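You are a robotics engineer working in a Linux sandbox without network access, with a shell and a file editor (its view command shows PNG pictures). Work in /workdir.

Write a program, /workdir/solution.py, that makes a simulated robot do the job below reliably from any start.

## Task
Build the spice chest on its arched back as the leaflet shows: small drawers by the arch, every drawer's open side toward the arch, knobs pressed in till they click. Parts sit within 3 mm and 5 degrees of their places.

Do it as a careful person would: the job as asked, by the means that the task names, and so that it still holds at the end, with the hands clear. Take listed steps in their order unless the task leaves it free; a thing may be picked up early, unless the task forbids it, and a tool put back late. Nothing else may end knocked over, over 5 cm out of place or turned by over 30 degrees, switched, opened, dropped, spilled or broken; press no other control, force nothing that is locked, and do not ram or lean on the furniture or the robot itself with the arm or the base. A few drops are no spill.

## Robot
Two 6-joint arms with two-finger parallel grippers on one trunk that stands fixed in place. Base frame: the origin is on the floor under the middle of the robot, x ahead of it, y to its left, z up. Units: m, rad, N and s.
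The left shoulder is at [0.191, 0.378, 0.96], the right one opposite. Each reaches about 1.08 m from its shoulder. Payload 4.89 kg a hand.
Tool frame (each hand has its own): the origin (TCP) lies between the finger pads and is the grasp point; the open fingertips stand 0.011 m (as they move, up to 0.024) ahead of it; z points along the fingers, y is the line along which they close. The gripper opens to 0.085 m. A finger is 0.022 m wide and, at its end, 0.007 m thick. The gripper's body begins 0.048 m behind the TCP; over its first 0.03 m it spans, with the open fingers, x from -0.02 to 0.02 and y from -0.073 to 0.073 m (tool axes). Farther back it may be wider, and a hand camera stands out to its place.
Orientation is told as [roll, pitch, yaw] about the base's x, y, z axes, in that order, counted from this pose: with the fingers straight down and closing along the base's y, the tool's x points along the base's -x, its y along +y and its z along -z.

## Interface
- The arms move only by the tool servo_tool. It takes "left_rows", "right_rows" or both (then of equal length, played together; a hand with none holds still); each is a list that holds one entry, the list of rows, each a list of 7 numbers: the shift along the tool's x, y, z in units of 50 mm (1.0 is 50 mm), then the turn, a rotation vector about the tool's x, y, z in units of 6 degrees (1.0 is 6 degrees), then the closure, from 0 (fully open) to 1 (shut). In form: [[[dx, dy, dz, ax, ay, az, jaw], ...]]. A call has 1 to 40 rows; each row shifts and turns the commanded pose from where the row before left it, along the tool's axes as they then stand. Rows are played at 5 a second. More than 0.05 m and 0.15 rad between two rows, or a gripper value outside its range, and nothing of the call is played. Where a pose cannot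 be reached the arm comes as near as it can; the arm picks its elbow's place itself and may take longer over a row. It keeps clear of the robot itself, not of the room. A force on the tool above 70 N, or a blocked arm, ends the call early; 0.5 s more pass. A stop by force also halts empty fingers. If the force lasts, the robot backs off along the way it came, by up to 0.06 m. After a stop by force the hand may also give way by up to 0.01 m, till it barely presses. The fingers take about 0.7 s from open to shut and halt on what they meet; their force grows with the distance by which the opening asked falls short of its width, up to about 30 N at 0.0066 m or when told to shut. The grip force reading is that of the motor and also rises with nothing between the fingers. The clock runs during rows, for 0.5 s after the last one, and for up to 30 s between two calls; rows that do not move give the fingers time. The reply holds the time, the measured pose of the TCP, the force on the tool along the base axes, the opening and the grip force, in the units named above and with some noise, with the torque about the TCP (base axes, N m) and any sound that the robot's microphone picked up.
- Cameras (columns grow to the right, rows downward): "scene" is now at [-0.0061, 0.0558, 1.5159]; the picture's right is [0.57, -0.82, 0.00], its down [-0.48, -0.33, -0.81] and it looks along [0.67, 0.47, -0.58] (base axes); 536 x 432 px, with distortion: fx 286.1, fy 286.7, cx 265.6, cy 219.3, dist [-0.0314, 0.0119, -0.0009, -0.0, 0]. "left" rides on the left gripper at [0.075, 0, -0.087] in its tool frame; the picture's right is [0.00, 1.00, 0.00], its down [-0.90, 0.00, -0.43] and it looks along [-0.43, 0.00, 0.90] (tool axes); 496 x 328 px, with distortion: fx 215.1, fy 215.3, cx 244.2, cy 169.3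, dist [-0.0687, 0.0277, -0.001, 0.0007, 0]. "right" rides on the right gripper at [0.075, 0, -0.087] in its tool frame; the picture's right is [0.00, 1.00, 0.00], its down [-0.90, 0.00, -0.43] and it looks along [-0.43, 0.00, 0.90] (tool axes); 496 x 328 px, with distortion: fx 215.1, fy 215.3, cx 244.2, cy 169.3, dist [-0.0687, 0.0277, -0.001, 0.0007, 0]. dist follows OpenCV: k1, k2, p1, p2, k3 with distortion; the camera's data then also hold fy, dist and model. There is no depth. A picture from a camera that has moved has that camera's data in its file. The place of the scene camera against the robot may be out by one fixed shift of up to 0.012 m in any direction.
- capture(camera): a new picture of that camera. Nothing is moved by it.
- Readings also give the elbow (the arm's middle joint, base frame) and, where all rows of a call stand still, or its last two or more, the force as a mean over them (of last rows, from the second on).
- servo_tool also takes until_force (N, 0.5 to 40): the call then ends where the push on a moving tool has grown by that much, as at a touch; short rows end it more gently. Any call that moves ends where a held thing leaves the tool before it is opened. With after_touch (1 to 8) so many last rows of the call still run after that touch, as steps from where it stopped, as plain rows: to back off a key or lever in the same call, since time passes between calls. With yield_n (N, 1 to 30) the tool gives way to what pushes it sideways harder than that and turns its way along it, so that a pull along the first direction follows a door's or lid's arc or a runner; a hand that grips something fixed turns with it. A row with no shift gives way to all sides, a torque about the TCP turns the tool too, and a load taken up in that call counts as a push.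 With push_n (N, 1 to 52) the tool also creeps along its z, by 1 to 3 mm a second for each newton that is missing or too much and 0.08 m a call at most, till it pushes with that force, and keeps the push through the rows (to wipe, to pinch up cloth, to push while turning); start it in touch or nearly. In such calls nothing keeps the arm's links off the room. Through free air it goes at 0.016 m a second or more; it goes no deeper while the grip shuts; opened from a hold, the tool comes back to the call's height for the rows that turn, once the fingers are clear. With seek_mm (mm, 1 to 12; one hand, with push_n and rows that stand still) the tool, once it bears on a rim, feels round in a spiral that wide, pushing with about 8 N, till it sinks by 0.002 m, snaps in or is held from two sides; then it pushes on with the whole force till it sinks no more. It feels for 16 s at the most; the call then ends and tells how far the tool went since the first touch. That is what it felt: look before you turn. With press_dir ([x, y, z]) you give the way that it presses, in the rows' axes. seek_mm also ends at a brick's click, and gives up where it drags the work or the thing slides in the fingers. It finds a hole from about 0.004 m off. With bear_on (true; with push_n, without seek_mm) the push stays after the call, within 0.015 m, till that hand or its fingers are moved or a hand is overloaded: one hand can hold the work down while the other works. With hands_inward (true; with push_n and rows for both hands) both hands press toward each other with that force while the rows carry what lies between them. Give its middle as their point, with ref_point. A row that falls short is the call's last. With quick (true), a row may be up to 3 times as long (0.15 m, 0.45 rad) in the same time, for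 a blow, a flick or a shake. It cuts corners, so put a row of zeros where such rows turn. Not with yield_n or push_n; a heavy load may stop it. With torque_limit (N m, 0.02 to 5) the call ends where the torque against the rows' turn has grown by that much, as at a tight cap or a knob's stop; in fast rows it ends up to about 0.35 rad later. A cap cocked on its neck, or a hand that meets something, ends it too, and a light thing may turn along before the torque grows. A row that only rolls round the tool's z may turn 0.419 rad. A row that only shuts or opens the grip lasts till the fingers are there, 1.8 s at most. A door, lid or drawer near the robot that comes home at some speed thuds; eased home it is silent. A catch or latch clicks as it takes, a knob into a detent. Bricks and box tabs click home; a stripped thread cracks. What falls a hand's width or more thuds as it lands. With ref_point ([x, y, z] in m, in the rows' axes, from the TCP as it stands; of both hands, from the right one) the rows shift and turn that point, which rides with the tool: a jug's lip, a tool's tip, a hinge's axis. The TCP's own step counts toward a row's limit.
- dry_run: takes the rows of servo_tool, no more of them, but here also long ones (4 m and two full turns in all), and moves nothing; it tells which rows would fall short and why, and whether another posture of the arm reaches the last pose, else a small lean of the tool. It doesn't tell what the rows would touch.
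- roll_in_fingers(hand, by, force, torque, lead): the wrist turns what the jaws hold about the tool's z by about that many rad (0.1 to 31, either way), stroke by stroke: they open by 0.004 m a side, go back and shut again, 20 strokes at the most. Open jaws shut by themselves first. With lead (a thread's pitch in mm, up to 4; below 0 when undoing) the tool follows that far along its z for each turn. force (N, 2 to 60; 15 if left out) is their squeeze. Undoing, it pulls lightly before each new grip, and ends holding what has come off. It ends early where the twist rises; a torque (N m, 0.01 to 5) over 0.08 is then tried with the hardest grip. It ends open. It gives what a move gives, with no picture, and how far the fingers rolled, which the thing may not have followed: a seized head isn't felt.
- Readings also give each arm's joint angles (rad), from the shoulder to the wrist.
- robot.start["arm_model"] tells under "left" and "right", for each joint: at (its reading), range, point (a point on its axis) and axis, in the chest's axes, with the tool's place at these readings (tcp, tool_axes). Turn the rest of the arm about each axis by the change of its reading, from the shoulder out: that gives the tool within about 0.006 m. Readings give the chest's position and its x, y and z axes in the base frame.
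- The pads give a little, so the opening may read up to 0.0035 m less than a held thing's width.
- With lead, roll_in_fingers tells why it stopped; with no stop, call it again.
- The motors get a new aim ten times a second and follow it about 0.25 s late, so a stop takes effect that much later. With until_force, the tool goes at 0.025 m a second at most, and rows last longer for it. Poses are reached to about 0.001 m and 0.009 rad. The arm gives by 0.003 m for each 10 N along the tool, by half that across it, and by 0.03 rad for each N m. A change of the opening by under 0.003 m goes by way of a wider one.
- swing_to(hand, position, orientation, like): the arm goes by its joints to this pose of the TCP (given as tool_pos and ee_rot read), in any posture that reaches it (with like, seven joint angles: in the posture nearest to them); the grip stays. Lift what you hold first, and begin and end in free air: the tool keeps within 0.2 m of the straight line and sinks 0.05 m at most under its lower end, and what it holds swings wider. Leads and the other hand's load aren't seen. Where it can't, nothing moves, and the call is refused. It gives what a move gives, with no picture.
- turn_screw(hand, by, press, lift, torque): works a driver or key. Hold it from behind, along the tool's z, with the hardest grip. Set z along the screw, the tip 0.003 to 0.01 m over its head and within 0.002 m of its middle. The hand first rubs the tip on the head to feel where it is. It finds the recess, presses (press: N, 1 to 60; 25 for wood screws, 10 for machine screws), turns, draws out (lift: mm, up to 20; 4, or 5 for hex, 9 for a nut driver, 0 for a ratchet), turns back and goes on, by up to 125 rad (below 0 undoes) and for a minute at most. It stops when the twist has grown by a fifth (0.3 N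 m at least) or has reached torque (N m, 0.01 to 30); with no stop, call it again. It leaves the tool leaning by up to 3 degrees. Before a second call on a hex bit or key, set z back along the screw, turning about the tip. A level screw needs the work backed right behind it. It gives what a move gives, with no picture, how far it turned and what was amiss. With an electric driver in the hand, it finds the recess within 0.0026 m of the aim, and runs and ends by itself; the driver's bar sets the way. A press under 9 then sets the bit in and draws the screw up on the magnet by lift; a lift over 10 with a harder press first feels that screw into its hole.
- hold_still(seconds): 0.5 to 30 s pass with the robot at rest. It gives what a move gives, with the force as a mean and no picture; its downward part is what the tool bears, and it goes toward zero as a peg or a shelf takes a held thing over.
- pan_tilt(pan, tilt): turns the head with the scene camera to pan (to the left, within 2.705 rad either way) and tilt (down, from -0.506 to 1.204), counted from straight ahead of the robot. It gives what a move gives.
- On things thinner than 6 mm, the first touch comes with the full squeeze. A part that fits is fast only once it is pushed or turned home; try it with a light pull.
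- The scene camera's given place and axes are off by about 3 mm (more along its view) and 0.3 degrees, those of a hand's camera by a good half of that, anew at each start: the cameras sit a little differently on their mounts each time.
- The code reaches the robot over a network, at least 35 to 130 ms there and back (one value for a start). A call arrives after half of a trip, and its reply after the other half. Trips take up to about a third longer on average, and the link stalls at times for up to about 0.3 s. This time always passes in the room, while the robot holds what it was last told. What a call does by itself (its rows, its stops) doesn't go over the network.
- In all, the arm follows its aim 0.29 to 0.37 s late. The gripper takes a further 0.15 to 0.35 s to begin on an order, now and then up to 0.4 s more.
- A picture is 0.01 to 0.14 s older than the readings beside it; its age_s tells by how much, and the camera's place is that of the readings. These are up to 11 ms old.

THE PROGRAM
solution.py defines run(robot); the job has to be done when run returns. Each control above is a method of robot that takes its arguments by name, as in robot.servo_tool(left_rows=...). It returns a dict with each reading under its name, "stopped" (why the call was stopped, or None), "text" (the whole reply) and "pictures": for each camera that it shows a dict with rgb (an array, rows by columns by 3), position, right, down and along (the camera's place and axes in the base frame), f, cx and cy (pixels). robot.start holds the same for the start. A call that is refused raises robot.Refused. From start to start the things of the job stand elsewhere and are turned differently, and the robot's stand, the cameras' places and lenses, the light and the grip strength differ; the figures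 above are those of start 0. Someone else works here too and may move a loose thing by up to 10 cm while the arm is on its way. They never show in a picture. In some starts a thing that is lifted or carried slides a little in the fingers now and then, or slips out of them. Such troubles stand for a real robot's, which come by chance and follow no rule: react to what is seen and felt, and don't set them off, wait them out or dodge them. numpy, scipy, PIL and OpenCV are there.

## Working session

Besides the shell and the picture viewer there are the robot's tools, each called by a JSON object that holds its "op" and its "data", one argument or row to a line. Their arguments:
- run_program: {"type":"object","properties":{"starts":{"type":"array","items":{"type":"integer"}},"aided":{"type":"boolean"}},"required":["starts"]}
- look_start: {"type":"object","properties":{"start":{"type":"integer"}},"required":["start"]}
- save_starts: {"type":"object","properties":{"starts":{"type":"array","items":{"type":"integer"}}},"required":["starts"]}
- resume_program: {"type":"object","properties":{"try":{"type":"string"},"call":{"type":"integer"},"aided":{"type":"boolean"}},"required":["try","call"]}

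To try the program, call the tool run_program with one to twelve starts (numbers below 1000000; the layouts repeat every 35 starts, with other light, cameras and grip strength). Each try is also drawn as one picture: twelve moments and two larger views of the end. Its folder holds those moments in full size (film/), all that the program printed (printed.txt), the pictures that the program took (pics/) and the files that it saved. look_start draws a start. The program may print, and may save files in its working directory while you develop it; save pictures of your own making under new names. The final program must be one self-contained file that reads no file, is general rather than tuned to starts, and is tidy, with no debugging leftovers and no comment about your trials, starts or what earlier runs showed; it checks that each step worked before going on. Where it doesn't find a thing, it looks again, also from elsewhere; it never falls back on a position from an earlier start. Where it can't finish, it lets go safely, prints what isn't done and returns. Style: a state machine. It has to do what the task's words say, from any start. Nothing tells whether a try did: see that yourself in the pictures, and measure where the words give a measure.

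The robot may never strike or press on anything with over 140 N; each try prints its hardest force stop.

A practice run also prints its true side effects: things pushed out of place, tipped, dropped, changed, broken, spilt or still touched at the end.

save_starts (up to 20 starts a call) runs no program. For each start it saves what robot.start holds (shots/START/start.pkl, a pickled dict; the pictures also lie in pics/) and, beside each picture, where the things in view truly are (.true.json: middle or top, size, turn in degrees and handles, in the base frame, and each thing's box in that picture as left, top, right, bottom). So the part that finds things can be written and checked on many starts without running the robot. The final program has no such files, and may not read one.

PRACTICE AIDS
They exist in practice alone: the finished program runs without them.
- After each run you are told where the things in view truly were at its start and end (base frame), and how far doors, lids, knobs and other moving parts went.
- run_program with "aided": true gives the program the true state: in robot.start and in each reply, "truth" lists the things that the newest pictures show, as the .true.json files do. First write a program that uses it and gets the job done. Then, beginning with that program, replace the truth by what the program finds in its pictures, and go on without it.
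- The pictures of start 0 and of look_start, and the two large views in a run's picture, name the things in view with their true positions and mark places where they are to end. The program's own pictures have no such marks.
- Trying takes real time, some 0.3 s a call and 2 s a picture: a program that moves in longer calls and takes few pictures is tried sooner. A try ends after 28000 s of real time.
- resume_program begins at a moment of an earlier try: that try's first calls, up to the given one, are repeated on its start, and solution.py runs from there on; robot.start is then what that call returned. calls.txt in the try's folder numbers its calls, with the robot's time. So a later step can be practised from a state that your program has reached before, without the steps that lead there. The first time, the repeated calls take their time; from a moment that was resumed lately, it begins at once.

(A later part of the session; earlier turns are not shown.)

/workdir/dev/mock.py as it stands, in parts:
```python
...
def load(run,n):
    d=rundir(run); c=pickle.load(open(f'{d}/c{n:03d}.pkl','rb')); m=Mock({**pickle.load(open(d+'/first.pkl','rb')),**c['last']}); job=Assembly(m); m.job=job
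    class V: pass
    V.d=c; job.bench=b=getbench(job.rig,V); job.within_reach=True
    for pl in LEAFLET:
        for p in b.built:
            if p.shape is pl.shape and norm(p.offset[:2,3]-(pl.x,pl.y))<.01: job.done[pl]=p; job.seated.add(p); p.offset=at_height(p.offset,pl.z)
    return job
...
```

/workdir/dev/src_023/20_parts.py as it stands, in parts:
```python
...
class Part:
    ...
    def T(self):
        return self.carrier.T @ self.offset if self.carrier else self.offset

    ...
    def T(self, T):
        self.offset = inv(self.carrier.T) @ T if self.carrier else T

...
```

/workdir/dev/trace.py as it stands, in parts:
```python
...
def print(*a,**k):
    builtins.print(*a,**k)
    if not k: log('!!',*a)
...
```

```bash
cd /workdir && sed -n 1,290p dev/src/90_*
```

```text
# --------------------------------------------------------------------------------------
# The job, as a state machine: each state is a method that returns the next state.
# --------------------------------------------------------------------------------------

USUAL_TABLE_HEIGHT = 0.74
# Where to look, from the middle of the kit, and for what first.
SURVEY = {(-0.03, 0.25): BOARDS, (-0.12, 0.25): BOARDS, (0.07, 0.25): BOARDS,
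          (-0.05, -0.2): DRAWERS, (-0.05, -0.4): DRAWERS,
          (0.12, -0.2): (KNOB,), (0.12, -0.38): (KNOB,), (0, 0): (BACK,), (0.13, -0.05): (), (0, -0.56): (),
          (-0.13, -0.05): (), (0, 0.42): ()}
PROBES = np.array([(0, 0), (0, 0.8), (0, -0.8), (0.9, 0), (-0.9, 0), (1, 1.5), (-1, -1.5), (-1, 1.5), (1, -1.5)]) * MM
TROUBLES_PER_GRIP, TROUBLES_PER_PART, TROUBLES_IN_ALL = 3, 10, 40


class Assembly:
    def __init__(self, robot):
        self.rig = Rig(robot)
        self.bench = Bench(self.rig)
        self.done = {}  # the part that was put in each place
        self.seated = set()  # those that were seen, heard or felt to be all the way down
        self.lost = []  # parts to be looked for, where they last were
        self.grip = None  # the grip that is to be taken next
        self.held = None  # the grip that is in force
        self.goal = None  # where the held part goes next
        self.seat = None  # the pose that it is to have in the chest's frame
        self.spots = []  # where it may be put down
        self.within_reach = self.in_doubt = self.given_up = False
        self.troubles, self.troubles_with_grip = Counter(), 0

    @property
    def place(self):
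        return next((place for place in LEAFLET if place not in self.done), None)

    @property
    def proud(self):
        """The first place whose part is not known to be down."""
        return next((place for place, part in self.done.items() if part not in self.seated), None)

    @property
    def askew(self):
        """By how much to look from another side than at the last attempt."""
        return (0, 0.4, -0.4)[self.troubles[self.place] % 3]

    def run(self):
        state = self.locate
        while state:
            try:
                state = state()
            except (Trouble, self.rig.robot.Refused) as trouble:
                print(f"{state.__name__}: {trouble}")
                state = self.after_trouble(state)
        self.report()

    def after_trouble(self, state):
        """The state that follows a step that did not work out."""
        if state == self.withdraw:
            return None
        if self.given_up:
            return self.withdraw
        self.count_trouble()
        return self.recover if len(self.bench.outline) else self.locate

    def count_trouble(self):
        self.troubles[self.place] += 1
        self.troubles_with_grip += 1
        if self.troubles[self.place] > TROUBLES_PER_PART or sum(self.troubles.values()) > TROUBLES_IN_ALL:
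            self.given_up = True

    def report(self):
        left = Counter(place.shape.name for place in LEAFLET if self.done.get(place) not in self.seated)
        if left:
            print("Not done: " + ", ".join(f"{count} x {name}" for name, count in left.items()))
        else:
            print("Not done: the last check of the chest." if self.in_doubt else "The spice chest is built.")

    # ---- Looking round ---------------------------------------------------------------

    def locate(self):
        """Finds the kit with the head's camera, then the back and the table's height."""
        bench, attempt = self.bench, sum(self.troubles.values())
        if attempt:
            self.rig.readings = self.rig.robot.pan_tilt(pan=(0, 0.7, -0.7)[(attempt - 1) % 3], tilt=0.7)
        scene = self.rig.view()
        plane = Plane((0, 0), 1.1, USUAL_TABLE_HEIGHT + 0.02, 0.005)
        uv, weight = plane.seen(scene)
        cherry = cv2.GaussianBlur(sample(scene.maps["cherry"], uv) * (weight > 0), (0, 0), 30)
        if cherry.max() < 0.04:
            raise Trouble("the kit is not in sight")
        centre = plane.points.reshape(-1, 3)[cherry.argmax()].astype(float)
        bench.frame = flat_pose(*centre[:2], USUAL_TABLE_HEIGHT, heading(centre))
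        bench.unseen = [(bench.frame, np.array([0.25, 1.0, 0.1]))]
        views = [scene]
        for arm, aside in zip(self.rig.arms, (0.0, -0.16)):
            target = apply(bench.frame, (0, aside, 0))
            views += bench.look(arm, target, 0.42, [arm.bearing(target)], 0.95, arm.other.boxes())
        for height in (0, -0.02, 0.02, -0.04, 0.04, -0.06, 0.06):
            bench.frame = at_height(bench.frame, USUAL_TABLE_HEIGHT + height)
            for T, _ in guesses(bench, BACK, views, centre, 0.33, 2):
                back = Part(BACK, T)
                fit({back: on_bench(lift=0.01)}, views[1:], reaches=(8, 5, 3, 1.5), calibrate=self.rig.arms)
                if support(back, views[1:]).share > 0.7:
                    bench.add(back)
                    return self.calibrate
                for arm in self.rig.arms:
                    arm.mount = np.eye(4)
        raise Trouble("the back is not in sight")

    def calibrate(self):
        """Looks at the back from many sides, to learn how the cameras sit on the hands."""
        bench, back = self.bench, self.bench.back
        views = []
        for arm in self.rig.arms:
            bearing = arm.bearing(back.p)
            nearer = back.p - direction(bearing) * max(0, norm(back.p - arm.base) - 0.83)
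            for target, azimuth, elevation in ((nearer, -1.5, 1.3), (back.p, -0.7, 0.7), (back.p, 0.7, 0.7),
                                               (nearer, 1.5, 1.3)):
                views += bench.look(arm, target, 0.28, [bearing + azimuth], elevation)
            bench.park(arm)
            arm.mount = np.eye(4)
        fit({back: on_bench(lift=0.01, tilt=0.001)}, views, reaches=(8, 5, 3, 1.5, 1.5), calibrate=self.rig.arms)
        if support(back, views).share < FOUND:
            self.bench = Bench(self.rig)
            raise Trouble("the back did not keep still")
        frame = flat_pose(*back.p[:2], back.p[2] - BACK_THICKNESS, heading(back.p))
        bench.frame = frame @ pose(X * local(frame, bench.frame[:3, 3])[0])
        return self.survey

    def survey(self):
        """Looks over the table, one stretch after another, till the parts needed now are found."""
        bench, views = self.bench, []
        needed = {BACK, self.place.shape, *(part.shape for part in self.lost), *(BOARDS + DRAWERS if bench.unseen else ())}
        points = {**{tuple(local(bench.frame, part.p)[:2]): (part.shape,) for part in self.lost}, **SURVEY}
        last_seen = local(bench.frame, self.lost[0].p)[:2] if self.lost else None
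        while points and needed & set(bench.missing):
            if self.lost:
                point = min(points, key=lambda point: norm(point - last_seen))
            else:
                point = max(points, key=lambda point: bool(needed & set(bench.missing) & set(points[point])))
            del points[point]
            target = apply(bench.frame, (*point, 0.04))
            fresh = bench.look_round(target, 0.3 if bench.unseen else 0.25, self.askew)
            if fresh:
                views += fresh
                self.lost += review(bench, fresh)
                identify(bench, views, target, 0.22)
            if not bench.rack:
                self.note_rack()
        bench.unseen = []
        if not bench.back or not bench.loose(self.place.shape):
            raise Trouble(f"the {(self.place.shape if bench.back else BACK).name} is not to be found")
        self.lost = []
        return self.choose

    def note_rack(self):
        """The rack lies under the boards, and square to the table."""
        bench = self.bench
        boards = bench.loose(*BOARDS)
        if len(boards) < 6:
            return
        across = np.median([part.T[:3, 1] * np.sign(part.T[:3, 1] @ bench.frame[:3, 0]) for part in boards], 0)
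        middle = np.median([part.p for part in boards], 0)
        frame = flat_pose(*middle[:2], bench.z, heading(across))
        depths = local(frame, [part.p for part in boards])[:, 0]
        frame = frame @ pose(X * (depths.min() + depths.max()) / 2)
        bench.rack = [(frame, np.array([max(0.14, np.ptp(depths) / 2 + 0.025), 0.08, RACK_HEIGHT]))]
        bench.outline = np.vstack([bench.outline, corners(bench.rack)])
        bench.frame = frame @ pose(Y * local(frame, bench.frame[:3, 3])[1])

    def forget(self, part):
        """Takes a part off the bench, to be looked for anew."""
        part.ride(None)
        self.bench.parts.remove(part)
        self.lost.append(part)
        if part.shape is BACK:
            self.within_reach = False

    # ---- Deciding what comes next ----------------------------------------------------

    def choose(self):
        """Sees to what is most pressing; the leaflet's next step comes last."""
        bench = self.bench
        if (self.in_doubt or self.proud) and not self.given_up:
            return self.inspect if self.in_doubt else self.press
        if self.held:
            return self.dispatch
        if self.place is None or self.given_up:
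            return self.withdraw
        if self.lost or bench.unseen or not bench.back or not bench.loose(self.place.shape):
            return self.survey
        return self.select if self.within_reach else self.make_room

    def select(self):
        """Picks out the next part and a grip: one to build with, else one to hand it over or lay it anew."""
        bench, place = self.bench, self.place
        parts = sorted(bench.loose(place.shape), key=lambda part: local(bench.frame, part.p)[0])
        chest = bench.back.boxes + boxes_of(bench.built)
        parts = [part for part in parts if clearance(part.boxes, chest) < 3 * MM] or parts
        spots = functools.lru_cache(maxsize=None)(lambda part: free_spots(bench, part))
        plans = ((building_holds, lambda grip: goal_in_chest(bench, grip, place)),
                 (any_holds, lambda grip: handover(bench, grip, place)),
                 (any_holds, lambda grip: goal_on_table(bench, grip, spots(grip.part))))
        for plan, part in itertools.product(plans, parts):
            holds, onward = plan
            for grip in grips(bench, part, holds(part.shape), self.troubles[place]):
                if onward(grip) is not None:
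                    self.grip, self.spots = grip, [[part.T]] * (plan is not plans[-1]) + spots(part)
                    return self.pick
        self.forget(parts[0])
        raise Trouble(f"there is no way to grip the {place.shape.name}")

    def dispatch(self):
        """Sends the held part to its place if this grip allows it, else to the other hand or to the table."""
        bench, grip, place = self.bench, self.held, self.place
        wanted = self.within_reach and place.shape is grip.part.shape and not self.given_up
        if wanted and self.troubles_with_grip < TROUBLES_PER_GRIP:
            goal = goal_in_chest(bench, grip, place)
            if goal is not None:
                self.seat = inv(bench.back.T) @ goal
                return self.carry
            meeting = handover(bench, grip, place)
            if meeting:
                self.goal, self.grip = meeting
                return self.hand_over
        self.goal = goal_on_table(bench, grip, self.spots)
        if self.goal is None:
            self.troubles_with_grip = 0
            raise Trouble(f"there is no room to put the {grip.part.shape.name} down")
        return self.set_down

    def make_room(self):
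        """Clears the way along which the back is to be drawn within reach."""
        bench, back = self.bench, self.bench.back
        self.goal, way, in_the_way = work_place(bench)
        for part in in_the_way:
            self.spots = free_spots(bench, part, way)
            for self.grip in grips(bench, part, any_holds(part.shape)):
                if goal_on_table(bench, self.grip, self.spots) is not None:
                    return self.pick
        if in_the_way:
            self.forget(in_the_way[0])
            raise Trouble(f"the {in_the_way[0].shape.name} is in the way and cannot be put aside")
        if norm(self.goal[:3, 3] - back.p) < 0.01:
            self.within_reach = True
            return self.choose
        depth = DOWEL_HEIGHT - 3 * MM
        holds = [hold for x in (-DOWEL_X, DOWEL_X) for hold in holds_about(
            np.array([x, 0, DOWEL_HEIGHT - depth / 2]), -UP, Y, 2 * DOWEL_Y + 6 * MM, depth, (0, 0.12, 0.24))]
        for self.grip in grips(bench, back, holds):
            if usable(bench, self.grip, self.goal):
                return self.draw_near
        self.forget(back)
        raise Trouble("the back is out of reach")

    def draw_near(self):
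        """Slides the back over the table by two of its dowels."""
        back, arm, _ = self.grip
        self.grasp()
        stopped = arm.move(at_height(self.goal @ inv(back.offset), arm.T[2, 3]), step=0.012)
        self.let_go()
        if stopped:
            self.forget(back)
            raise Trouble("the back did not come along")
        return self.choose

    # ---- Taking and leaving a part ---------------------------------------------------

    def grasp(self):
        """Takes a last look at the part and closes the hand on it."""
        part, arm, hold = self.grip
        views = self.bench.look_round(part.p, 0.2, self.askew) if is_lying_knob(part.shape, part.T) else []
        arm.set_jaw(max(opening(hold), 0.05))
        self.bench.go(arm, arm.within_reach(backed_off(part.T @ hold.T, hold.depth + STAND_OFF)), rest=1)
        try:
            self.last_look(views)
            self.close_in()
        except Trouble:
            if not part.carrier:
                self.forget(part)
            raise
        part.ride(arm)
        closing = part.offset[:3, :3] @ hold.T[:3, 1]
        part.offset = turned_about(part.offset, np.zeros(3), swing(closing, Y))
        part.offset[1, 3] = inv(hold.T)[1, 3]
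        self.held, self.troubles_with_grip = Grip(part, arm, hold._replace(width=arm.width)), 0

    def last_look(self, views):
        bench, (part, arm, _) = self.bench, self.grip
        moved = False
        if part.carrier:
            seen = fit_in_hand(bench, part, self.rig.views())
```

```bash
cd /workdir && sed -n 290,570p dev/src/90_*
```

```text
            seen = fit_in_hand(bench, part, self.rig.views())
        else:
            before, view, blockers = part.T, self.rig.view(arm), bench.others(part) + bench.rack
            part.T = best_fit(part, [before], on_bench(4 * MM, 0.5 * MM), views + [view], blockers)[1]
            seen = support(part, [view], blockers)
            moved = norm(part.p - before[:3, 3]) > 0.012 or norm(rotvec(inv(before) @ part.T)) > 0.3
        if moved or (seen.share < LOST + 0.1 and seen.count > 20):
            raise Trouble(f"the {part.shape.name} is no longer where it was")

    def close_in(self):
        part, arm, hold = self.grip
        tool = part.T @ hold.T
        arm.set_jaw(opening(hold))
        arm.move(backed_off(tool, hold.depth + 8 * MM), step=0.015)
        if arm.move(tool, step=0.005, until_force=8) and norm(arm.T[:3, 3] - tool[:3, 3]) > 2 * MM:
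            raise Trouble(f"the fingers met something on their way to the {part.shape.name}")
        arm.settle(tool, within=1.1 * MM, tries=2)
        arm.grip(0)
        if abs(arm.width + 0.5 * MM - hold.width) > hold.play + 0.5 * MM:
            raise Trouble(f"the fingers did not close on the {part.shape.name}")

    @property
    def slipped(self):
        return self.held.arm.width < 0.6 * self.held.hold.width

    def check_grip(self):
        if self.slipped:
            raise Trouble(f"the {self.held.part.shape.name} slipped from the fingers")

    def let_go(self):
        grip, self.held = self.held, None
        grip.part.ride(None)
        self.back_away(grip.arm, grip.hold.depth + 8 * MM)

    def back_away(self, arm, by):
        """Opens the fingers a little and draws the hand back, and upward too if the other one is clear."""
        arm.grip(min(OPEN, arm.width + 0.7 * SLACK))
        clear = arm.within_reach(backed_off(arm.T, by), 0.003)
        above = arm.within_reach(shifted(clear, UP * 0.025))
        if clearance(arm.boxes(above), self.bench.body(arm.other, arm.other.T)) < 5 * MM:
            above = arm.within_reach(backed_off(clear, 0.025))
        arm.move(clear, above, step=0.012)

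    def pick(self):
        arm = self.grip.arm
        self.grasp()
        arm.move(shifted(arm.T, UP * 0.025), step=0.008)
        self.check_grip()
        return self.dispatch

    def hand_over(self):
        """Holds the part up for the other hand, which takes it as it is to be built in."""
        part, giver, hold = self.held
        self.bench.go(giver, self.goal @ inv(part.offset), rest=1)
        self.check_grip()
        self.grasp()
        self.back_away(giver, hold.depth + 0.02)
        self.check_grip()
        self.bench.park(giver)
        return self.dispatch

    def set_down(self):
        """Leaves the held part on its spot, and looks how it came to lie."""
        part, arm, _ = self.held
        self.bench.go(arm, shifted(self.goal @ inv(part.offset), UP * 0.025))
        self.check_grip()
        arm.move(shifted(self.goal @ inv(part.offset), -UP * 4 * MM), step=0.002, until_force=3)
        self.let_go()
        self.forget(part)
        self.count_trouble()
        return self.choose

    # ---- Building a part in ----------------------------------------------------------

    @property
    def home(self):
        """Where the held part belongs now; a knob goes where its drawer's hole was seen."""
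        T = self.bench.back.T @ self.seat
        return shifted(T, (self.drawer_below.p - T[:3, 3]) * (1, 1, 0)) if self.drawer_below else T

    @property
    def drawer_below(self):
        return self.done[LEAFLET[LEAFLET.index(self.place) - len(DRAWER_PLACES)]] if self.place.shape is KNOB else None

    @property
    def height(self):
        return self.held.part.p[2] - self.home[2, 3]

    def tool_at(self, height, aside=(0, 0)):
        """The tool's pose that has the held part this high over its place."""
        return self.home @ pose((*aside, height)) @ inv(self.held.part.offset)

    def lower_to(self, height, step, force):
        """Lowers the held part till it is this high or bears with this force. Tells why it stopped, or None."""
        arm = self.held.arm
        stopped = arm.move(shifted(arm.T, UP * (height - self.height)), step=step, until_force=force)
        self.check_grip()
        return stopped

    def carry(self):
        """Brings the part over its place, without penning the other hand in."""
        arm, goal = self.held.arm, self.tool_at(self.place.entry + 0.016)
        if clearance(arm.boxes(goal), arm.other.boxes()) < 3 * ROOM:
            self.bench.park(arm.other)
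        self.bench.go(arm, goal)
        self.check_grip()
        self.rig.heard = ""
        return self.align

    def align(self):
        """Looks at the part and its place from two sides, and makes sure that it is the right way round."""
        bench, (part, arm, _) = self.bench, self.held
        facing = heading(arm.T[:3, 1] if part.shape is KNOB else self.home[:3, 1])
        askew = 0.6 if part.shape is KNOB else 0.5 * (part.shape is SMALL and abs(part.offset[1, 0]) > 0.5)
        azimuths = [facing + side + sign * (askew + self.askew) for side in (0, np.pi) for sign in (1, -1)]
        sight = dict(arm=arm.other, target=part.p - UP * (part.shape.half[2] - 5 * MM),
                     distance=0.17 + 0.5 * part.shape.half[0], elevation=0.35 if part.shape is KNOB else 0.55,
                     avoid=arm.boxes(self.tool_at(0), OPEN))
        views = bench.look(azimuths=azimuths, **sight)
        if not views:
            raise Trouble("the other hand finds no view of the place")
        vantage = arm.other.T
        views += bench.look(azimuths=heading((vantage @ CAMERA)[:3, 2]) + np.array([1.3, -1.3]), **sight)
        bench.attain(arm.other, vantage, rest=1)
        views.append(self.rig.view(arm))
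        self.measure(views)
        if orient(part, views, bench.others(part)):
            return self.recover
        if part.certainty < CERTAIN:
            raise Trouble(f"it is not clear which way round the {part.shape.name} is")
        return self.enter

    def measure(self, views):
        """Sees how the held part sits in the fingers, and where the chest lies."""
        bench, (part, arm, _) = self.bench, self.held
        self.check_grip()
        if fit_chest(bench, views, reaches=(6, 3, 1.5)).share < LOST + 0.1:
            self.in_doubt = True
            raise Trouble("the chest is not as it was")
        if fit_in_hand(bench, part, views).share < LOST:
            raise Trouble(f"the {part.shape.name} is not to be seen in the fingers")
        loose = {self.drawer_below: on_bench(0.4 * MM, 0.1 * MM, 0.001)} if self.drawer_below else {}
        fit_chest(bench, views, {part: in_hand(arm), **loose}, (2, 1.5))

    def enter(self):
        """Feels for the opening with a light touch, a little aside each time that it meets a rim."""
        (part, arm, _), entry = self.held, self.place.entry
        feet = part.shape.half * [(-1, 0, -1), (1, 0, -1)]
        for aside in PROBES:
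            arm.move(self.tool_at(entry + 3 * MM, aside), step=0.006)
            arm.settle(self.tool_at(entry + 3 * MM, aside), apply(part.offset, feet))
            self.lower_to(entry - 8 * MM, MM, self.place.touch)
            sunk = max(0, entry - self.height)
            if sunk > 5 * MM and part.shape.half[0] > 0.05:
                self.measure(self.rig.views())  # one end may rest on a rim while the other swings down
            if sunk > 5 * MM and np.ptp(apply(part.T, feet)[:, 2]) < 6 * MM:
                return self.slide_home
            arm.move(shifted(arm.T, UP * (2 * sunk + 4 * MM)), step=0.002, rest=1)
            if part.shape is not KNOB:
                self.measure(self.rig.views())
        self.in_doubt = True
        raise Trouble(f"the {part.shape.name} does not find its way in")

    def slide_home(self):
        """Slides the part down as far as it goes with a light push, and lets go of it."""
        part, _, hold = self.held
        last = release_height(part.shape, part.offset, hold.width)
        for more in (1, 2.5):
            self.lower_to(last or -2 * MM, 2 * MM, self.place.touch + more)
            if self.height < last + 5 * MM:
                break
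        if not last and self.height < 6 * MM:
            self.lower_to(-5 * MM, MM, 15 if part.shape is KNOB else 7)
        self.in_doubt = abs(self.height - last) > 4 * MM
        self.let_go()
        self.note_built(part)
        return self.check

    def note_built(self, part):
        part.ride(self.bench.back)
        self.done[self.place] = part

    def check(self):
        """Sees whether the part sits in its place; a knob has to have clicked as well."""
        bench, (place, part) = self.bench, list(self.done.items())[-1]
        views = self.rig.views()
        fit_chest(bench, views, {part: on_bench(MM)})
        high = stands_proud(bench, part, place, views)
        fast = part.shape is not KNOB or any(sound in self.rig.heard for sound in ("snap", "click"))
        if fast and high is not None and high < SEATED and not self.in_doubt:
            self.seated.add(part)
        self.in_doubt = part not in self.seated or self.place is None
        return self.choose

    def inspect(self):
        """Looks the whole chest over for parts that are not home."""
        bench, before = self.bench, self.bench.back.p
        views = bench.look_round(before + UP * (DEPTH + 0.01), 0.25, self.askew)
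        if not views or find_chest(bench, views).share < LOST:
            raise Trouble("the chest is not to be seen")
        if not self.done and norm(bench.back.p - before) > 0.02:
            self.within_reach = False
        for place, part in list(self.done.items()):
            high = stands_proud(bench, part, place, views)
            if high is None:
                del self.done[place]
                self.forget(part)
                self.count_trouble()
            elif high > RISEN:
                self.seated.discard(part)
        self.in_doubt = False
        return self.choose

    def press(self):
        """Pushes a part down with the closed fingertips, at its higher end, and feels how far it goes."""
        bench, place, part = self.bench, self.proud, self.done[self.proud]
        along = np.sign(part.T[2, 0]) * max(0, part.shape.half[0] - 0.028)
        point = apply(part.T, (along, 0, part.shape.half[2]))
        arm = bench.free_arm(point)
        over = fingertips_over(bench, arm, point)
        self.in_doubt = True
        if over is None:
            raise Trouble(f"the {part.shape.name} cannot be reached to press it")
        arm.grip(0)
        bench.go(arm, over)
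        way = part.offset[2, 3] - place.z + 0.03
        stopped = arm.move(shifted(over, -UP * way), step=0.002, until_force=25 if part.shape is KNOB else 12)
        high = local(bench.back.T, corners(arm.boxes()))[:, 2].min() - part.shape.half[2] - place.z
        arm.move(over, step=0.01)
        self.back_away(arm, 0.01)
        if not stopped or high > SEATED:
            raise Trouble(f"the {part.shape.name} does not go all the way down")
        self.seated.add(part)
        self.count_trouble()
        self.in_doubt = part.offset[2, 3] - place.z > RISEN
        part.offset = at_height(part.offset, place.z)
        return self.choose

    # ---- Troubles and the end --------------------------------------------------------

    def recover(self):
        """Gets the hands clear, and takes stock of what they still hold."""
        bench = self.bench
        if self.held and self.slipped:
            part, self.held = self.held.part, None
            place = self.place
            if part.shape is place.shape and norm(local(bench.back.T, part.p)[:2] - (place.x, place.y)) < 0.01:
                self.note_built(part)
                self.in_doubt = True
            else:
                self.forget(part)
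        for arm in self.rig.arms:
            close = clearance(arm.boxes(), bench.obstacles(arm) + boxes_of(self.lost)) < ROOM
            if close and not bench.carried_by(arm):
                self.back_away(arm, 0.03)
        if self.held:
            part, arm, hold = self.held
            self.held = Grip(part, arm, hold._replace(T=inv(part.offset)))
            lifted = [arm.within_reach(shifted(arm.T, UP * lift), 0.003) for lift in np.arange(0, 0.1, 0.01)]
            arm.move(max(lifted, key=lambda T: clearance(bench.body(arm, T), bench.obstacles(arm), ROOM)), step=0.003)
            if not bench.park(arm.other) and bench.park(arm):
                bench.park(arm.other)
        return self.choose

    def withdraw(self):
        """Leaves what is still held on whatever lies below it, and takes the hands clear."""
        if self.held:
            arm = self.held.arm
            arm.move(at_height(arm.T, self.bench.z), step=0.004, until_force=4)
            self.let_go()
        for arm in 2 * self.rig.arms:
            self.bench.park(arm)
        return None


def run(robot):
    cv2.setNumThreads(1)
    Assembly(robot).run()
```

```bash
cd /workdir && cat dev/ev_colour.py; cat dev/off.py; cat dev/ev_survey.py; cat dev/trace.py; cat dev/mk.sh; cat dev/ed.py; cat dev/hooks.py
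```

```text
exec(open('/workdir/dev/knobs.py').read())
def chroma(v,P,bl=()):
    uv=v.project(P); ok=(sample(v.free,uv)>.99)&~hidden(v.eye,P,list(bl)); c=sample(v.rgb,uv)[ok]; return c
def stat(c):
    c=np.vstack(c); l=np.log(c+6); return np.array([np.median(l[:,0]-l[:,1]),np.median(l[:,1]-l[:,2]),np.median(c[:,0]),(c.max(1)>250).mean()]) if len(c)>3 else np.full(4,np.nan)
def one(run):
    rig=open_run(run); ev=events(run); sv=[e for e in ev if e[0]=='survey' and e[2]]
    if not sv: return []
    v0=getview(rig,sv[0][2][0]); b=getbench(rig,v0); out=[]
    cal=[getview(rig,n,False) for e in ev if e[0]=='calibrate' for n in e[2]]
    g=np.array([(x,y,0) for x in np.linspace(-.08,.08,15) for y in np.linspace(-.06,.07,15)])
    ring=np.array([(x,y,-.009) for x in(-.118,.118) for y in np.linspace(-.07,.07,30)]+[(x,-.09,-.009) for x in np.linspace(-.1,.1,30)])
    kn={a:[] for a in rig.arms}; ns=caps(rig)
    for n in ns[-60:]:
        v=getview(rig,n)
        if not v.arm: continue
        bb=getbench(rig,v)
        for p in bb.parts:
            if p.shape is KNOB and norm(v.eye-p.p)<.3: kn[v.arm].append(chroma(v,apply(p.T,UP*.009+SIGNS*.004),bb.others(p)))
    for arm in rig.arms:
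        vs=[v for v in cal if v.arm is arm]
        out.append((run,arm.name,stat([chroma(v,apply(b.back.T,g)) for v in vs]),stat([chroma(v,apply(b.back.T,ring)) for v in vs]),stat(kn[arm] or [np.zeros((0,3))])))
    return out
if __name__=='__main__':
    import multiprocessing as mp
    R=[x for r in mp.Pool(2).imap(one,[os.path.basename(a) for a in sys.argv[1:]]) for x in r]; pickle.dump(R,open('/tmp/col.pkl','wb'))
"""offline helpers: load program modules and saved views"""
import glob,pickle,time,sys,os
os.environ['OPENBLAS_NUM_THREADS']='1'
for f in sorted(glob.glob('/workdir/dev/src/*.py')): exec(compile(open(f).read(),f,'exec'))
np.set_printoptions(precision=2,suppress=True,linewidth=170)
def log(*a): print(*a)
class Fake:
    Refused=Exception
def rundir(run): return glob.glob(f'/workdir/runs/*{run}')[-1]
def open_run(run):
    r=Fake(); r.start=pickle.load(open(rundir(run)+'/first.pkl','rb')); rig=Rig(r); rig.dir=rundir(run); return rig
def caps(rig): return [int(os.path.basename(f)[1:-4]) for f in sorted(glob.glob(rig.dir+'/c[0-9]*.pkl'))]
def getview(rig,n,mounts=True):
    d=pickle.load(open(f'{rig.dir}/c{n:03d}.pkl','rb')); p=d['picture']; p['rgb']=cv2.imread(f'{rig.dir}/c{n:03d}.png')[...,::-1].copy()
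    rig.readings=d['last']
    if mounts: rig.left.mount,rig.right.mount=d['mounts']
    v=View(p,getattr(rig,d['camera'],None),rig.left.boxes()+rig.right.boxes()); v.d=d; v.n=n; return v
def overlay(v,parts,sc=2,blockers=(),crop=None,mask=True):
    im=cv2.resize(np.asarray(v.rgb).astype(np.uint8)[...,::-1],None,fx=sc,fy=sc,interpolation=cv2.INTER_CUBIC)
    if mask:
        cs,_=cv2.findContours(cv2.resize(v.free.astype(np.uint8),None,fx=sc,fy=sc,interpolation=0),cv2.RETR_LIST,1); cv2.drawContours(im,cs,-1,(255,0,255),1)
    for p in parts:
        P,uv,n,inw=visible_edges(p,v,boxes_of(parts,p)+list(blockers))
        if not len(P): continue
        o,c=find_edges(v,p.shape.material,uv,n,inw,1.5)
        for u,a,b in zip((uv+.5)*sc-.5,o,c): cv2.circle(im,tuple((u*16).round().astype(int)),12,(0,255,0) if abs(a)<.9 and b>.25 else (255,0,0),-1,cv2.LINE_AA,4)
    if crop is not None:
        c,r=crop; u=((v.project(np.asarray(c))+.5)*sc); im=cv2.getRectSubPix(im,(r,r),tuple(map(float,u)))
    if v.arm: im=im[::-1,::-1].copy()
    cv2.putText(im,str(v.n),(3,14),0,.5,(0,255,255)); return im
def sheet(ims,cols,out='/workdir/v/a.png'):
    H=max(i.shape[0] for i in ims);W=max(i.shape[1] for i in ims)
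    ims=[cv2.copyMakeBorder(i,0,H-i.shape[0],0,W-i.shape[1],0) for i in ims]
    while len(ims)%cols: ims.append(np.zeros_like(ims[0]))
    cv2.imwrite(out,np.vstack([np.hstack(ims[k:k+cols]) for k in range(0,len(ims),cols)]))
def show(T): return '(%.1f %.1f %.1f) yaw %.2f tilt %.2f'%(*(T[:3,3]*1e3),np.degrees(heading(T[:3,0])),np.degrees(angle_between(T[:3,2],UP)))
def dev6(A,B):
    D=inv(A)@B; return '[%.1f %.1f %.1f]mm [%.0f %.0f %.0f]mrad'%(*(D[:3,3]*1e3),*(rotvec(D)*1e3))
SH={s.name:s for s in BOARDS+DRAWERS+(BACK,BLOCK,KNOB)}
def getbench(rig,v):
    b=Bench(rig); st=v.d['state']; b.frame=st['frame']
    if isinstance(st['fixtures'],tuple): b.rack,b.outline,b.unseen=st['fixtures']
    b.parts=[Part(SH[n],T) for n,T,c in st['parts']]
    for p,(n,T,c) in zip(b.parts,st['parts']):
        if c: p.ride(b.back if c=='back' else getattr(rig,c))
    return b
class _U(pickle.Unpickler):
    def persistent_load(s,i): return s.robot if i[0]=='robot' else globals()[i[1]] if i[0]=='cls' else SH[i[1]]
def getjob(path,robot=None):
    u=_U(open(path,'rb')); u.robot=robot or Fake(); return u.load()
"""replays identify on the recorded survey views; compares with the truth"""
exec(open('/workdir/dev/knobs.py').read())
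NAME={SIDE:'chest side',PLAIN:'plain',GROOVED:'grooved',SHELF:'chest shelf',DIVIDER:'chest divider',WIDE:'wide',SMALL:'small',KNOB:'walnut',BLOCK:'zzz'}
YAW={SIDE:-90,GROOVED:180,SHELF:0,WIDE:0,SMALL:0}
def sil(p,vs,bl):
    a=[]
    for v in vs:
        P,uv,n,inw=visible_edges(p,v,bl)
        if len(P): a+=list(zip(sample(v.maps['walnut'],uv+2*inw[:,None]*n),sample(v.maps['walnut'],uv-3*inw[:,None]*n)))
    return np.mean(a,0)
def one(run):
    t0=time.time(); rig=open_run(run); ev=[e for e in events(run) if e[0]=='survey' and e[2]]
    if not ev: return ''
    vs=[getview(rig,n) for n in ev[0][2][:12]]; b=getbench(rig,vs[0]); truth={}
    for v in vs:
        for t in v.d['truth'] or (): truth[tuple(t['centre'])]=t
    for k in range(3,len(vs)+1,3):
        A=0;B=0
        for v in vs[k-3:k]:
            d=v.given[:3,:3]@CAMERA[:3,:3].T@CLEAR_SIGHT; M=np.eye(3)-np.outer(d,d); A=A+M; B=B+M@v.eye
        identify(b,vs[:k],np.linalg.solve(A,B),.22)
        class J: bench=b
        if not b.rack: Assembly.note_rack(J)
    o=[]
    for p in b.parts[1:]:
        ts=[t for t in truth.values() if t['name'].startswith(NAME[p.shape])]
        if not ts: continue
        t=min(ts,key=lambda t:norm(t['centre']-p.p)); e=norm((t['centre']-p.p)*(1,1,.5))*1e3; bad=''
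        if p.shape in YAW and abs(wrap(heading(p.T[:3,0])-np.radians(t['yaw']+YAW[p.shape])))>.1: bad='YAW'
        if p.shape is not KNOB and p.T[2,2]<0: bad+='UP'
        if p.shape is KNOB and os.environ.get('K'): o.append('%s%.2f/%d(%.1f-%.1f)'%('F'*int(e>5)+'l'*int(p.T[2,2]<.5)+'s'*int(p.p[2]>.76),*support(p,closest(vs,p.p),b.others(p)+b.rack),*sil(p,closest(vs,p.p),b.others(p)+b.rack)))
        if e>1.6 or (bad and p.certainty>2) or (p.certainty<10 and p.shape not in DRAWERS): o.append(f'{p.shape.name[:5]} e{e:.1f} c{p.certainty:.0f} {bad}{show(p.T) if e>9 else str()};')
    return f"{run[1:]} {len(vs)}v miss[{' '.join(s.name[:6]+str(n) for s,n in b.missing.items())}] {' '.join(o)} {time.time()-t0:.0f}s"
if __name__=='__main__':
    import multiprocessing as mp
    cv2.setNumThreads(1)
    for r in mp.Pool(2).imap(one,[os.path.basename(a) for a in sys.argv[1:]]): print(r,flush=True)
# ---- dev tracing of the state machine
import builtins,traceback
def print(*a,**k):
    builtins.print(*a,**k)
    if not k: log('!!',*a)
def _wrap(cls,name,after=None):
    f=getattr(cls,name)
    @functools.wraps(f)
    def g(self,*a,**k):
        if after is None:
            log('>>',name,self.place and self.place.shape.name,'cpu%.0f'%time.process_time())
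            if name in('choose','recover','carry','check','dispatch'): _snap(self,name)
            if name==STOP_AT: return None
        r=f(self,*a,**k)
        if after: after(self,r,*a)
        return r
    setattr(cls,name,g)
class _P(pickle.Pickler):
    def persistent_id(s,o):
        if isinstance(o,Shape): return ('shape',o.name)
        if isinstance(o,Spy): return ('robot',)
        if isinstance(o,type) and globals().get(o.__name__) is o and o.__module__==__name__: return ('cls',o.__name__)
class _U(pickle.Unpickler):
    def persistent_load(s,i): return s.robot if i[0]=='robot' else globals()[i[1]] if i[0]=='cls' else {h.name:h for h in KIT}[i[1]]
def _snap(job,name):
    r=job.rig.readings; job.rig.readings={k:v for k,v in r.items() if k!='pictures'}
    with open(f's{job.rig.robot.n:03d}_{name}.job','wb') as f: _P(f).dump(job)
STOP_AT=None; RESUME=None
for _n,_f in list(vars(Assembly).items()):
    if callable(_f) and not isinstance(_f,staticmethod) and _f.__code__.co_argcount==1 and _n not in('run','report','note_rack','grasp','check_grip','let_go','count_trouble','last_look','close_in'): _wrap(Assembly,_n)
_wrap(Bench,'add',lambda s,r,p:log('   found',p.shape.name,show(p.T)))
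_wrap(Assembly,'measure',lambda s,r,v:log('   at',dev6(s.home,s.held.part.T),'slid',dev6(inv(s.held.hold.T),s.held.part.offset),'chest',show(s.bench.back.T)[:30],'sup %.2f %d'%support(s.held.part,v,s.bench.others(s.held.part)),'%.2f %d'%_FC[0]))
_sp=stands_proud
def stands_proud(b,p,pl,v):
    r=_sp(b,p,pl,v); log('   sits',p.shape.name[:8],r and round(r*1e3,1),_BF[0],'chest %.2f'%_FC[0][0]); return r
_bf=best_fit; _BF=[0]
def best_fit(p,poses,*a,**k):
    r=_bf(p,poses,*a,**k); _BF[0]=dev6(poses[0],r[1])+' sup %.2f %d'%r[0]; return r
_wrap(Assembly,'lower_to',lambda s,r,*a:log('   h',dev6(s.home,s.held.part.T),'*' if r else ''))
_wrap(Assembly,'grasp',lambda s,r:log('   grasped',s.held.part.shape.name,s.held.arm.name,'cost %.2f'%s.held.hold.cost,show(s.held.part.T),'w',s.held.arm.width,_BF[0]))
_fc=fit_chest; _FC=[0]
def fit_chest(*a,**k):
    r=_fc(*a,**k); _FC[0]=r; return r
_fi=find_chest
def find_chest(*a,**k):
    r=_fi(*a,**k); _FC[0]=r; return r
_or=orient
def orient(p,*a):
    r=_or(p,*a)
    if p.shape in WRONG_FLIPS: log('   orient flip',r,p.evidence-p.evidence[0],show(p.T))
    return r
def run(robot):
    cv2.setNumThreads(1)
    try:
        if RESUME:
            first=pickle.load(open(os.path.dirname(RESUME)+'/first.pkl','rb')); robot.start={**first,**robot.start}
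            u=_U(open(RESUME,'rb')); u.robot=Spy(robot); job=u.load(); u.robot.rig=job.rig; u.robot.last=job.rig.readings; _JOB[:]=[job.bench]
            u.robot.n=int(os.path.basename(RESUME)[1:].split('_')[0])
            fresh=Assembly(u.robot); u.robot.rig=job.rig; _JOB[:]=[job.bench]
            for a,b in((job,fresh),(job.bench,fresh.bench),(job.rig,fresh.rig)):
                for k,v in vars(b).items(): vars(a).setdefault(k,v)
            job.locate=getattr(job,os.path.basename(RESUME)[:-4].split('_',1)[1])
        else: job=Assembly(Spy(robot))
        job.run()
    except Exception as e: log(traceback.format_exc()); builtins.print('CRASH',repr(e))
#!/bin/sh
cd /workdir && cat dev/head.py dev/src/*.py dev/hooks.py "$@" > solution.py && python3 -c "import solution"
import glob
def F(f): return glob.glob(f'/workdir/dev/src/{f}*.py')[0] if len(f)<4 else f
def sub(f,a,b):
    f=F(f); s=open(f).read(); assert s.count(a)==1,(f,a,s.count(a)); open(f,'w').write(s.replace(a,b))
def span(f,a,b,new):
    f=F(f); s=open(f).read(); assert s.count(a)==1,(f,a,s.count(a)); i=s.index(a); j=s.index(b,i+1) if b else len(s); open(f,'w').write(s[:i]+new+s[j:])
# ---- dev hooks
import pickle, time, os
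_T0=time.time()
def log(*a):
    with np.printoptions(precision=2,suppress=True,linewidth=200):
        with open('log.txt','a') as f: print(*a,file=f)
class Spy:
    def __init__(s,robot):
        s._r=robot; s.start=robot.start; s.Refused=robot.Refused; s.n=0; s.last={k:v for k,v in robot.start.items() if k!='pictures'}; s.rig=None
        pickle.dump(s.last,open('first.pkl','wb'))
    def __getattr__(s,name):
        f=getattr(s._r,name)
        def call(**k):
            try: l=f(**k)
            except s.Refused as e: log('  REFUSED',name,e); raise
            s.n+=1
            if name=='capture':
                p=dict(l['pictures'][k['camera']]); rgb=p.pop('rgb'); cv2.imwrite(f'c{s.n:03d}.png',np.asarray(rgb)[...,::-1])
                pickle.dump({'camera':k['camera'],'picture':p,'last':s.last,'truth':l.get('truth'),'mounts':[a.mount for a in s.rig.arms],'state':dev_state()},open(f'c{s.n:03d}.pkl','wb'))
                log(f'  #{s.n} capture',k['camera'])
            elif 't' in l:
                s.last={a:b for a,b in l.items() if a not in('pictures','truth')}
                opt={a:b for a,b in k.items() if not a.endswith('_rows')}
                extra={a:b for a,b in l.items() if not a.startswith(('left_','right_','chest','head','left j','right j','stopped')) and a not in('t','text','pictures','truth')}
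                o=''
                for h in('left','right'):
                    if h+'_rows' in k: o+=f" {h[0].upper()}x{len(k[h+'_rows'][0])} {l[h+'_tool_pos']} {l[h+'_ee_rot']} F{l.get(h+'_mean force',l[h+'_force'])} w{l[h+'_gripper_width']}"
                log(f"  #{s.n} t{l['t']} r{time.time()-_T0:.0f}"+('' if name=='servo_tool' else name)+o.replace(', ',','),opt or '',(l['stopped'] or '')[:110],extra or '')
            return l
        return call
_JOB=[]
def dev_state():
    return _JOB[0].dev_state() if _JOB else None
_init=Rig.__init__
def _rig_init(self,robot):
    _init(self,robot)
    if isinstance(robot,Spy): robot.rig=self
Rig.__init__=_rig_init
def show(T): return '(%.1f %.1f %.1f) yaw %.2f tilt %.2f'%(*(T[:3,3]*1e3),np.degrees(heading(T[:3,0])),np.degrees(angle_between(T[:3,2],UP)))
def dev6(A,B):
    D=inv(A)@B; return '[%.1f %.1f %.1f]mm [%.0f %.0f %.0f]mrad'%(*(D[:3,3]*1e3),*(rotvec(D)*1e3))
_binit=Bench.__init__
def _bench_init(self,rig):
    _binit(self,rig); _JOB[:]=[self]
Bench.__init__=_bench_init
Bench.dev_state=lambda s:{'frame':s.frame,'fixtures':(s.rack,s.outline,s.unseen),'parts':[(p.shape.name,p.T,'back' if isinstance(p.carrier,Part) else p.carrier and p.carrier.name) for p in s.parts]}
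def resume_bench(robot,run,n):
    d=pickle.load(open(f'/workdir/runs/{run}/c{n:03d}.pkl','rb')); first=pickle.load(open(f'/workdir/runs/{run}/first.pkl','rb'))
    robot.start={**first,**d['last'],**robot.start}
    robot=Spy(robot); rig=Rig(robot); rig.left.mount,rig.right.mount=d['mounts']
    SH={s.name:s for s in BOARDS+DRAWERS+(BACK,BLOCK,KNOB)}
    now=rig.readings; rig.readings=d['last']
    b=Bench(rig); st=d['state']; b.frame=st['frame']
    if isinstance(st['fixtures'],tuple): b.rack,b.outline,b.unseen=st['fixtures']
    b.parts=[Part(SH[n],T) for n,T,c in st['parts']]
    for p,(n,T,c) in zip(b.parts,st['parts']):
        if c: p.ride(b.back if c=='back' else getattr(rig,c))
    rig.readings=now
    for a in rig.arms: a.set_jaw(0 if b.carried_by(a) else a.width)
    return b
```

```bash
cd /workdir && cat > dev/t.py <<'E'
import pickle,numpy as np
np.set_printoptions(precision=3,suppress=True,linewidth=170)
R=pickle.load(open('/tmp/col.pkl','rb'))
B=np.array([r[2] for r in R]);T=np.array([r[3] for r in R]);K=np.array([r[4] for r in R])
print(len(R))
for n,A in(('back',B),('table',T),('knob',K)):
    print(n,np.nanmean(A,0),np.nanstd(A,0),np.nanmin(A,0),np.nanmax(A,0))
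ok=~np.isnan(K[:,0])
print('k-b',np.mean((K-B)[ok],0),np.std((K-B)[ok],0),'ratio',np.mean(K[ok,2]/B[ok,2]),np.std(K[ok,2]/B[ok,2]))
print('t-b',np.mean((T-B),0),np.std((T-B),0),'ratio',np.mean(T[:,2]/B[:,2]),np.std(T[:,2]/B[:,2]))
for r in R:
    if '38' in r[0]: print(r)
E
python3 dev/t.py; ls runs | tail -40 | tr '\n' ' '; df -h /workdir | tail -1
```

```text
68
back [  0.44    0.377 213.896   0.071] [ 0.03   0.036 17.677  0.119] [  0.374   0.291 159.836   0.   ] [  0.527   0.481 249.055   0.462]
table [ -0.085   0.098 126.611   0.004] [ 0.03   0.025 12.709  0.008] [-0.167  0.03  88.251  0.   ] [ -0.025   0.171 156.365   0.037]
knob [ 0.269  0.252 95.545  0.   ] [ 0.03   0.038 18.424  0.   ] [ 0.194  0.174 38.823  0.   ] [  0.333   0.421 147.678   0.   ]
k-b [  -0.171   -0.124 -118.363   -0.072] [ 0.023  0.038 20.473  0.119] ratio 0.44713229697118384 0.07906484142617808
t-b [ -0.526  -0.279 -87.285  -0.067] [0.024 0.022 8.64  0.115] ratio 0.5915487537587208 0.02782654507407015
('023_start38', 'left', array([  0.382,   0.319, 213.344,   0.03 ]), array([ -0.133,   0.061, 133.282,   0.022]), array([  0.21 ,   0.202, 105.719,   0.   ]))
('023_start38', 'right', array([  0.391,   0.39 , 211.625,   0.   ]), array([ -0.167,   0.087, 120.659,   0.   ]), array([ 0.194,  0.235, 95.172,  0.   ]))
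018_start19 018_start2 018_start4 018_start5 019_start4 020_start4 021_start0 021_start11 021_start14 021_start16 021_start18 021_start23 021_start6 021_start7 021_start8 021_start9 022_start0 022_start18 022_start20 022_start21 022_start22 022_start23 022_start24 022_start26 022_start6 022_start7 022_start8 022_start9 023_start27 023_start28 023_start30 023_start31 023_start32 023_start33 023_start34 023_start38 023_start42 023_start45 023_start47 023_start55 /dev/vda        252G  5.1G   77G   7% /
```

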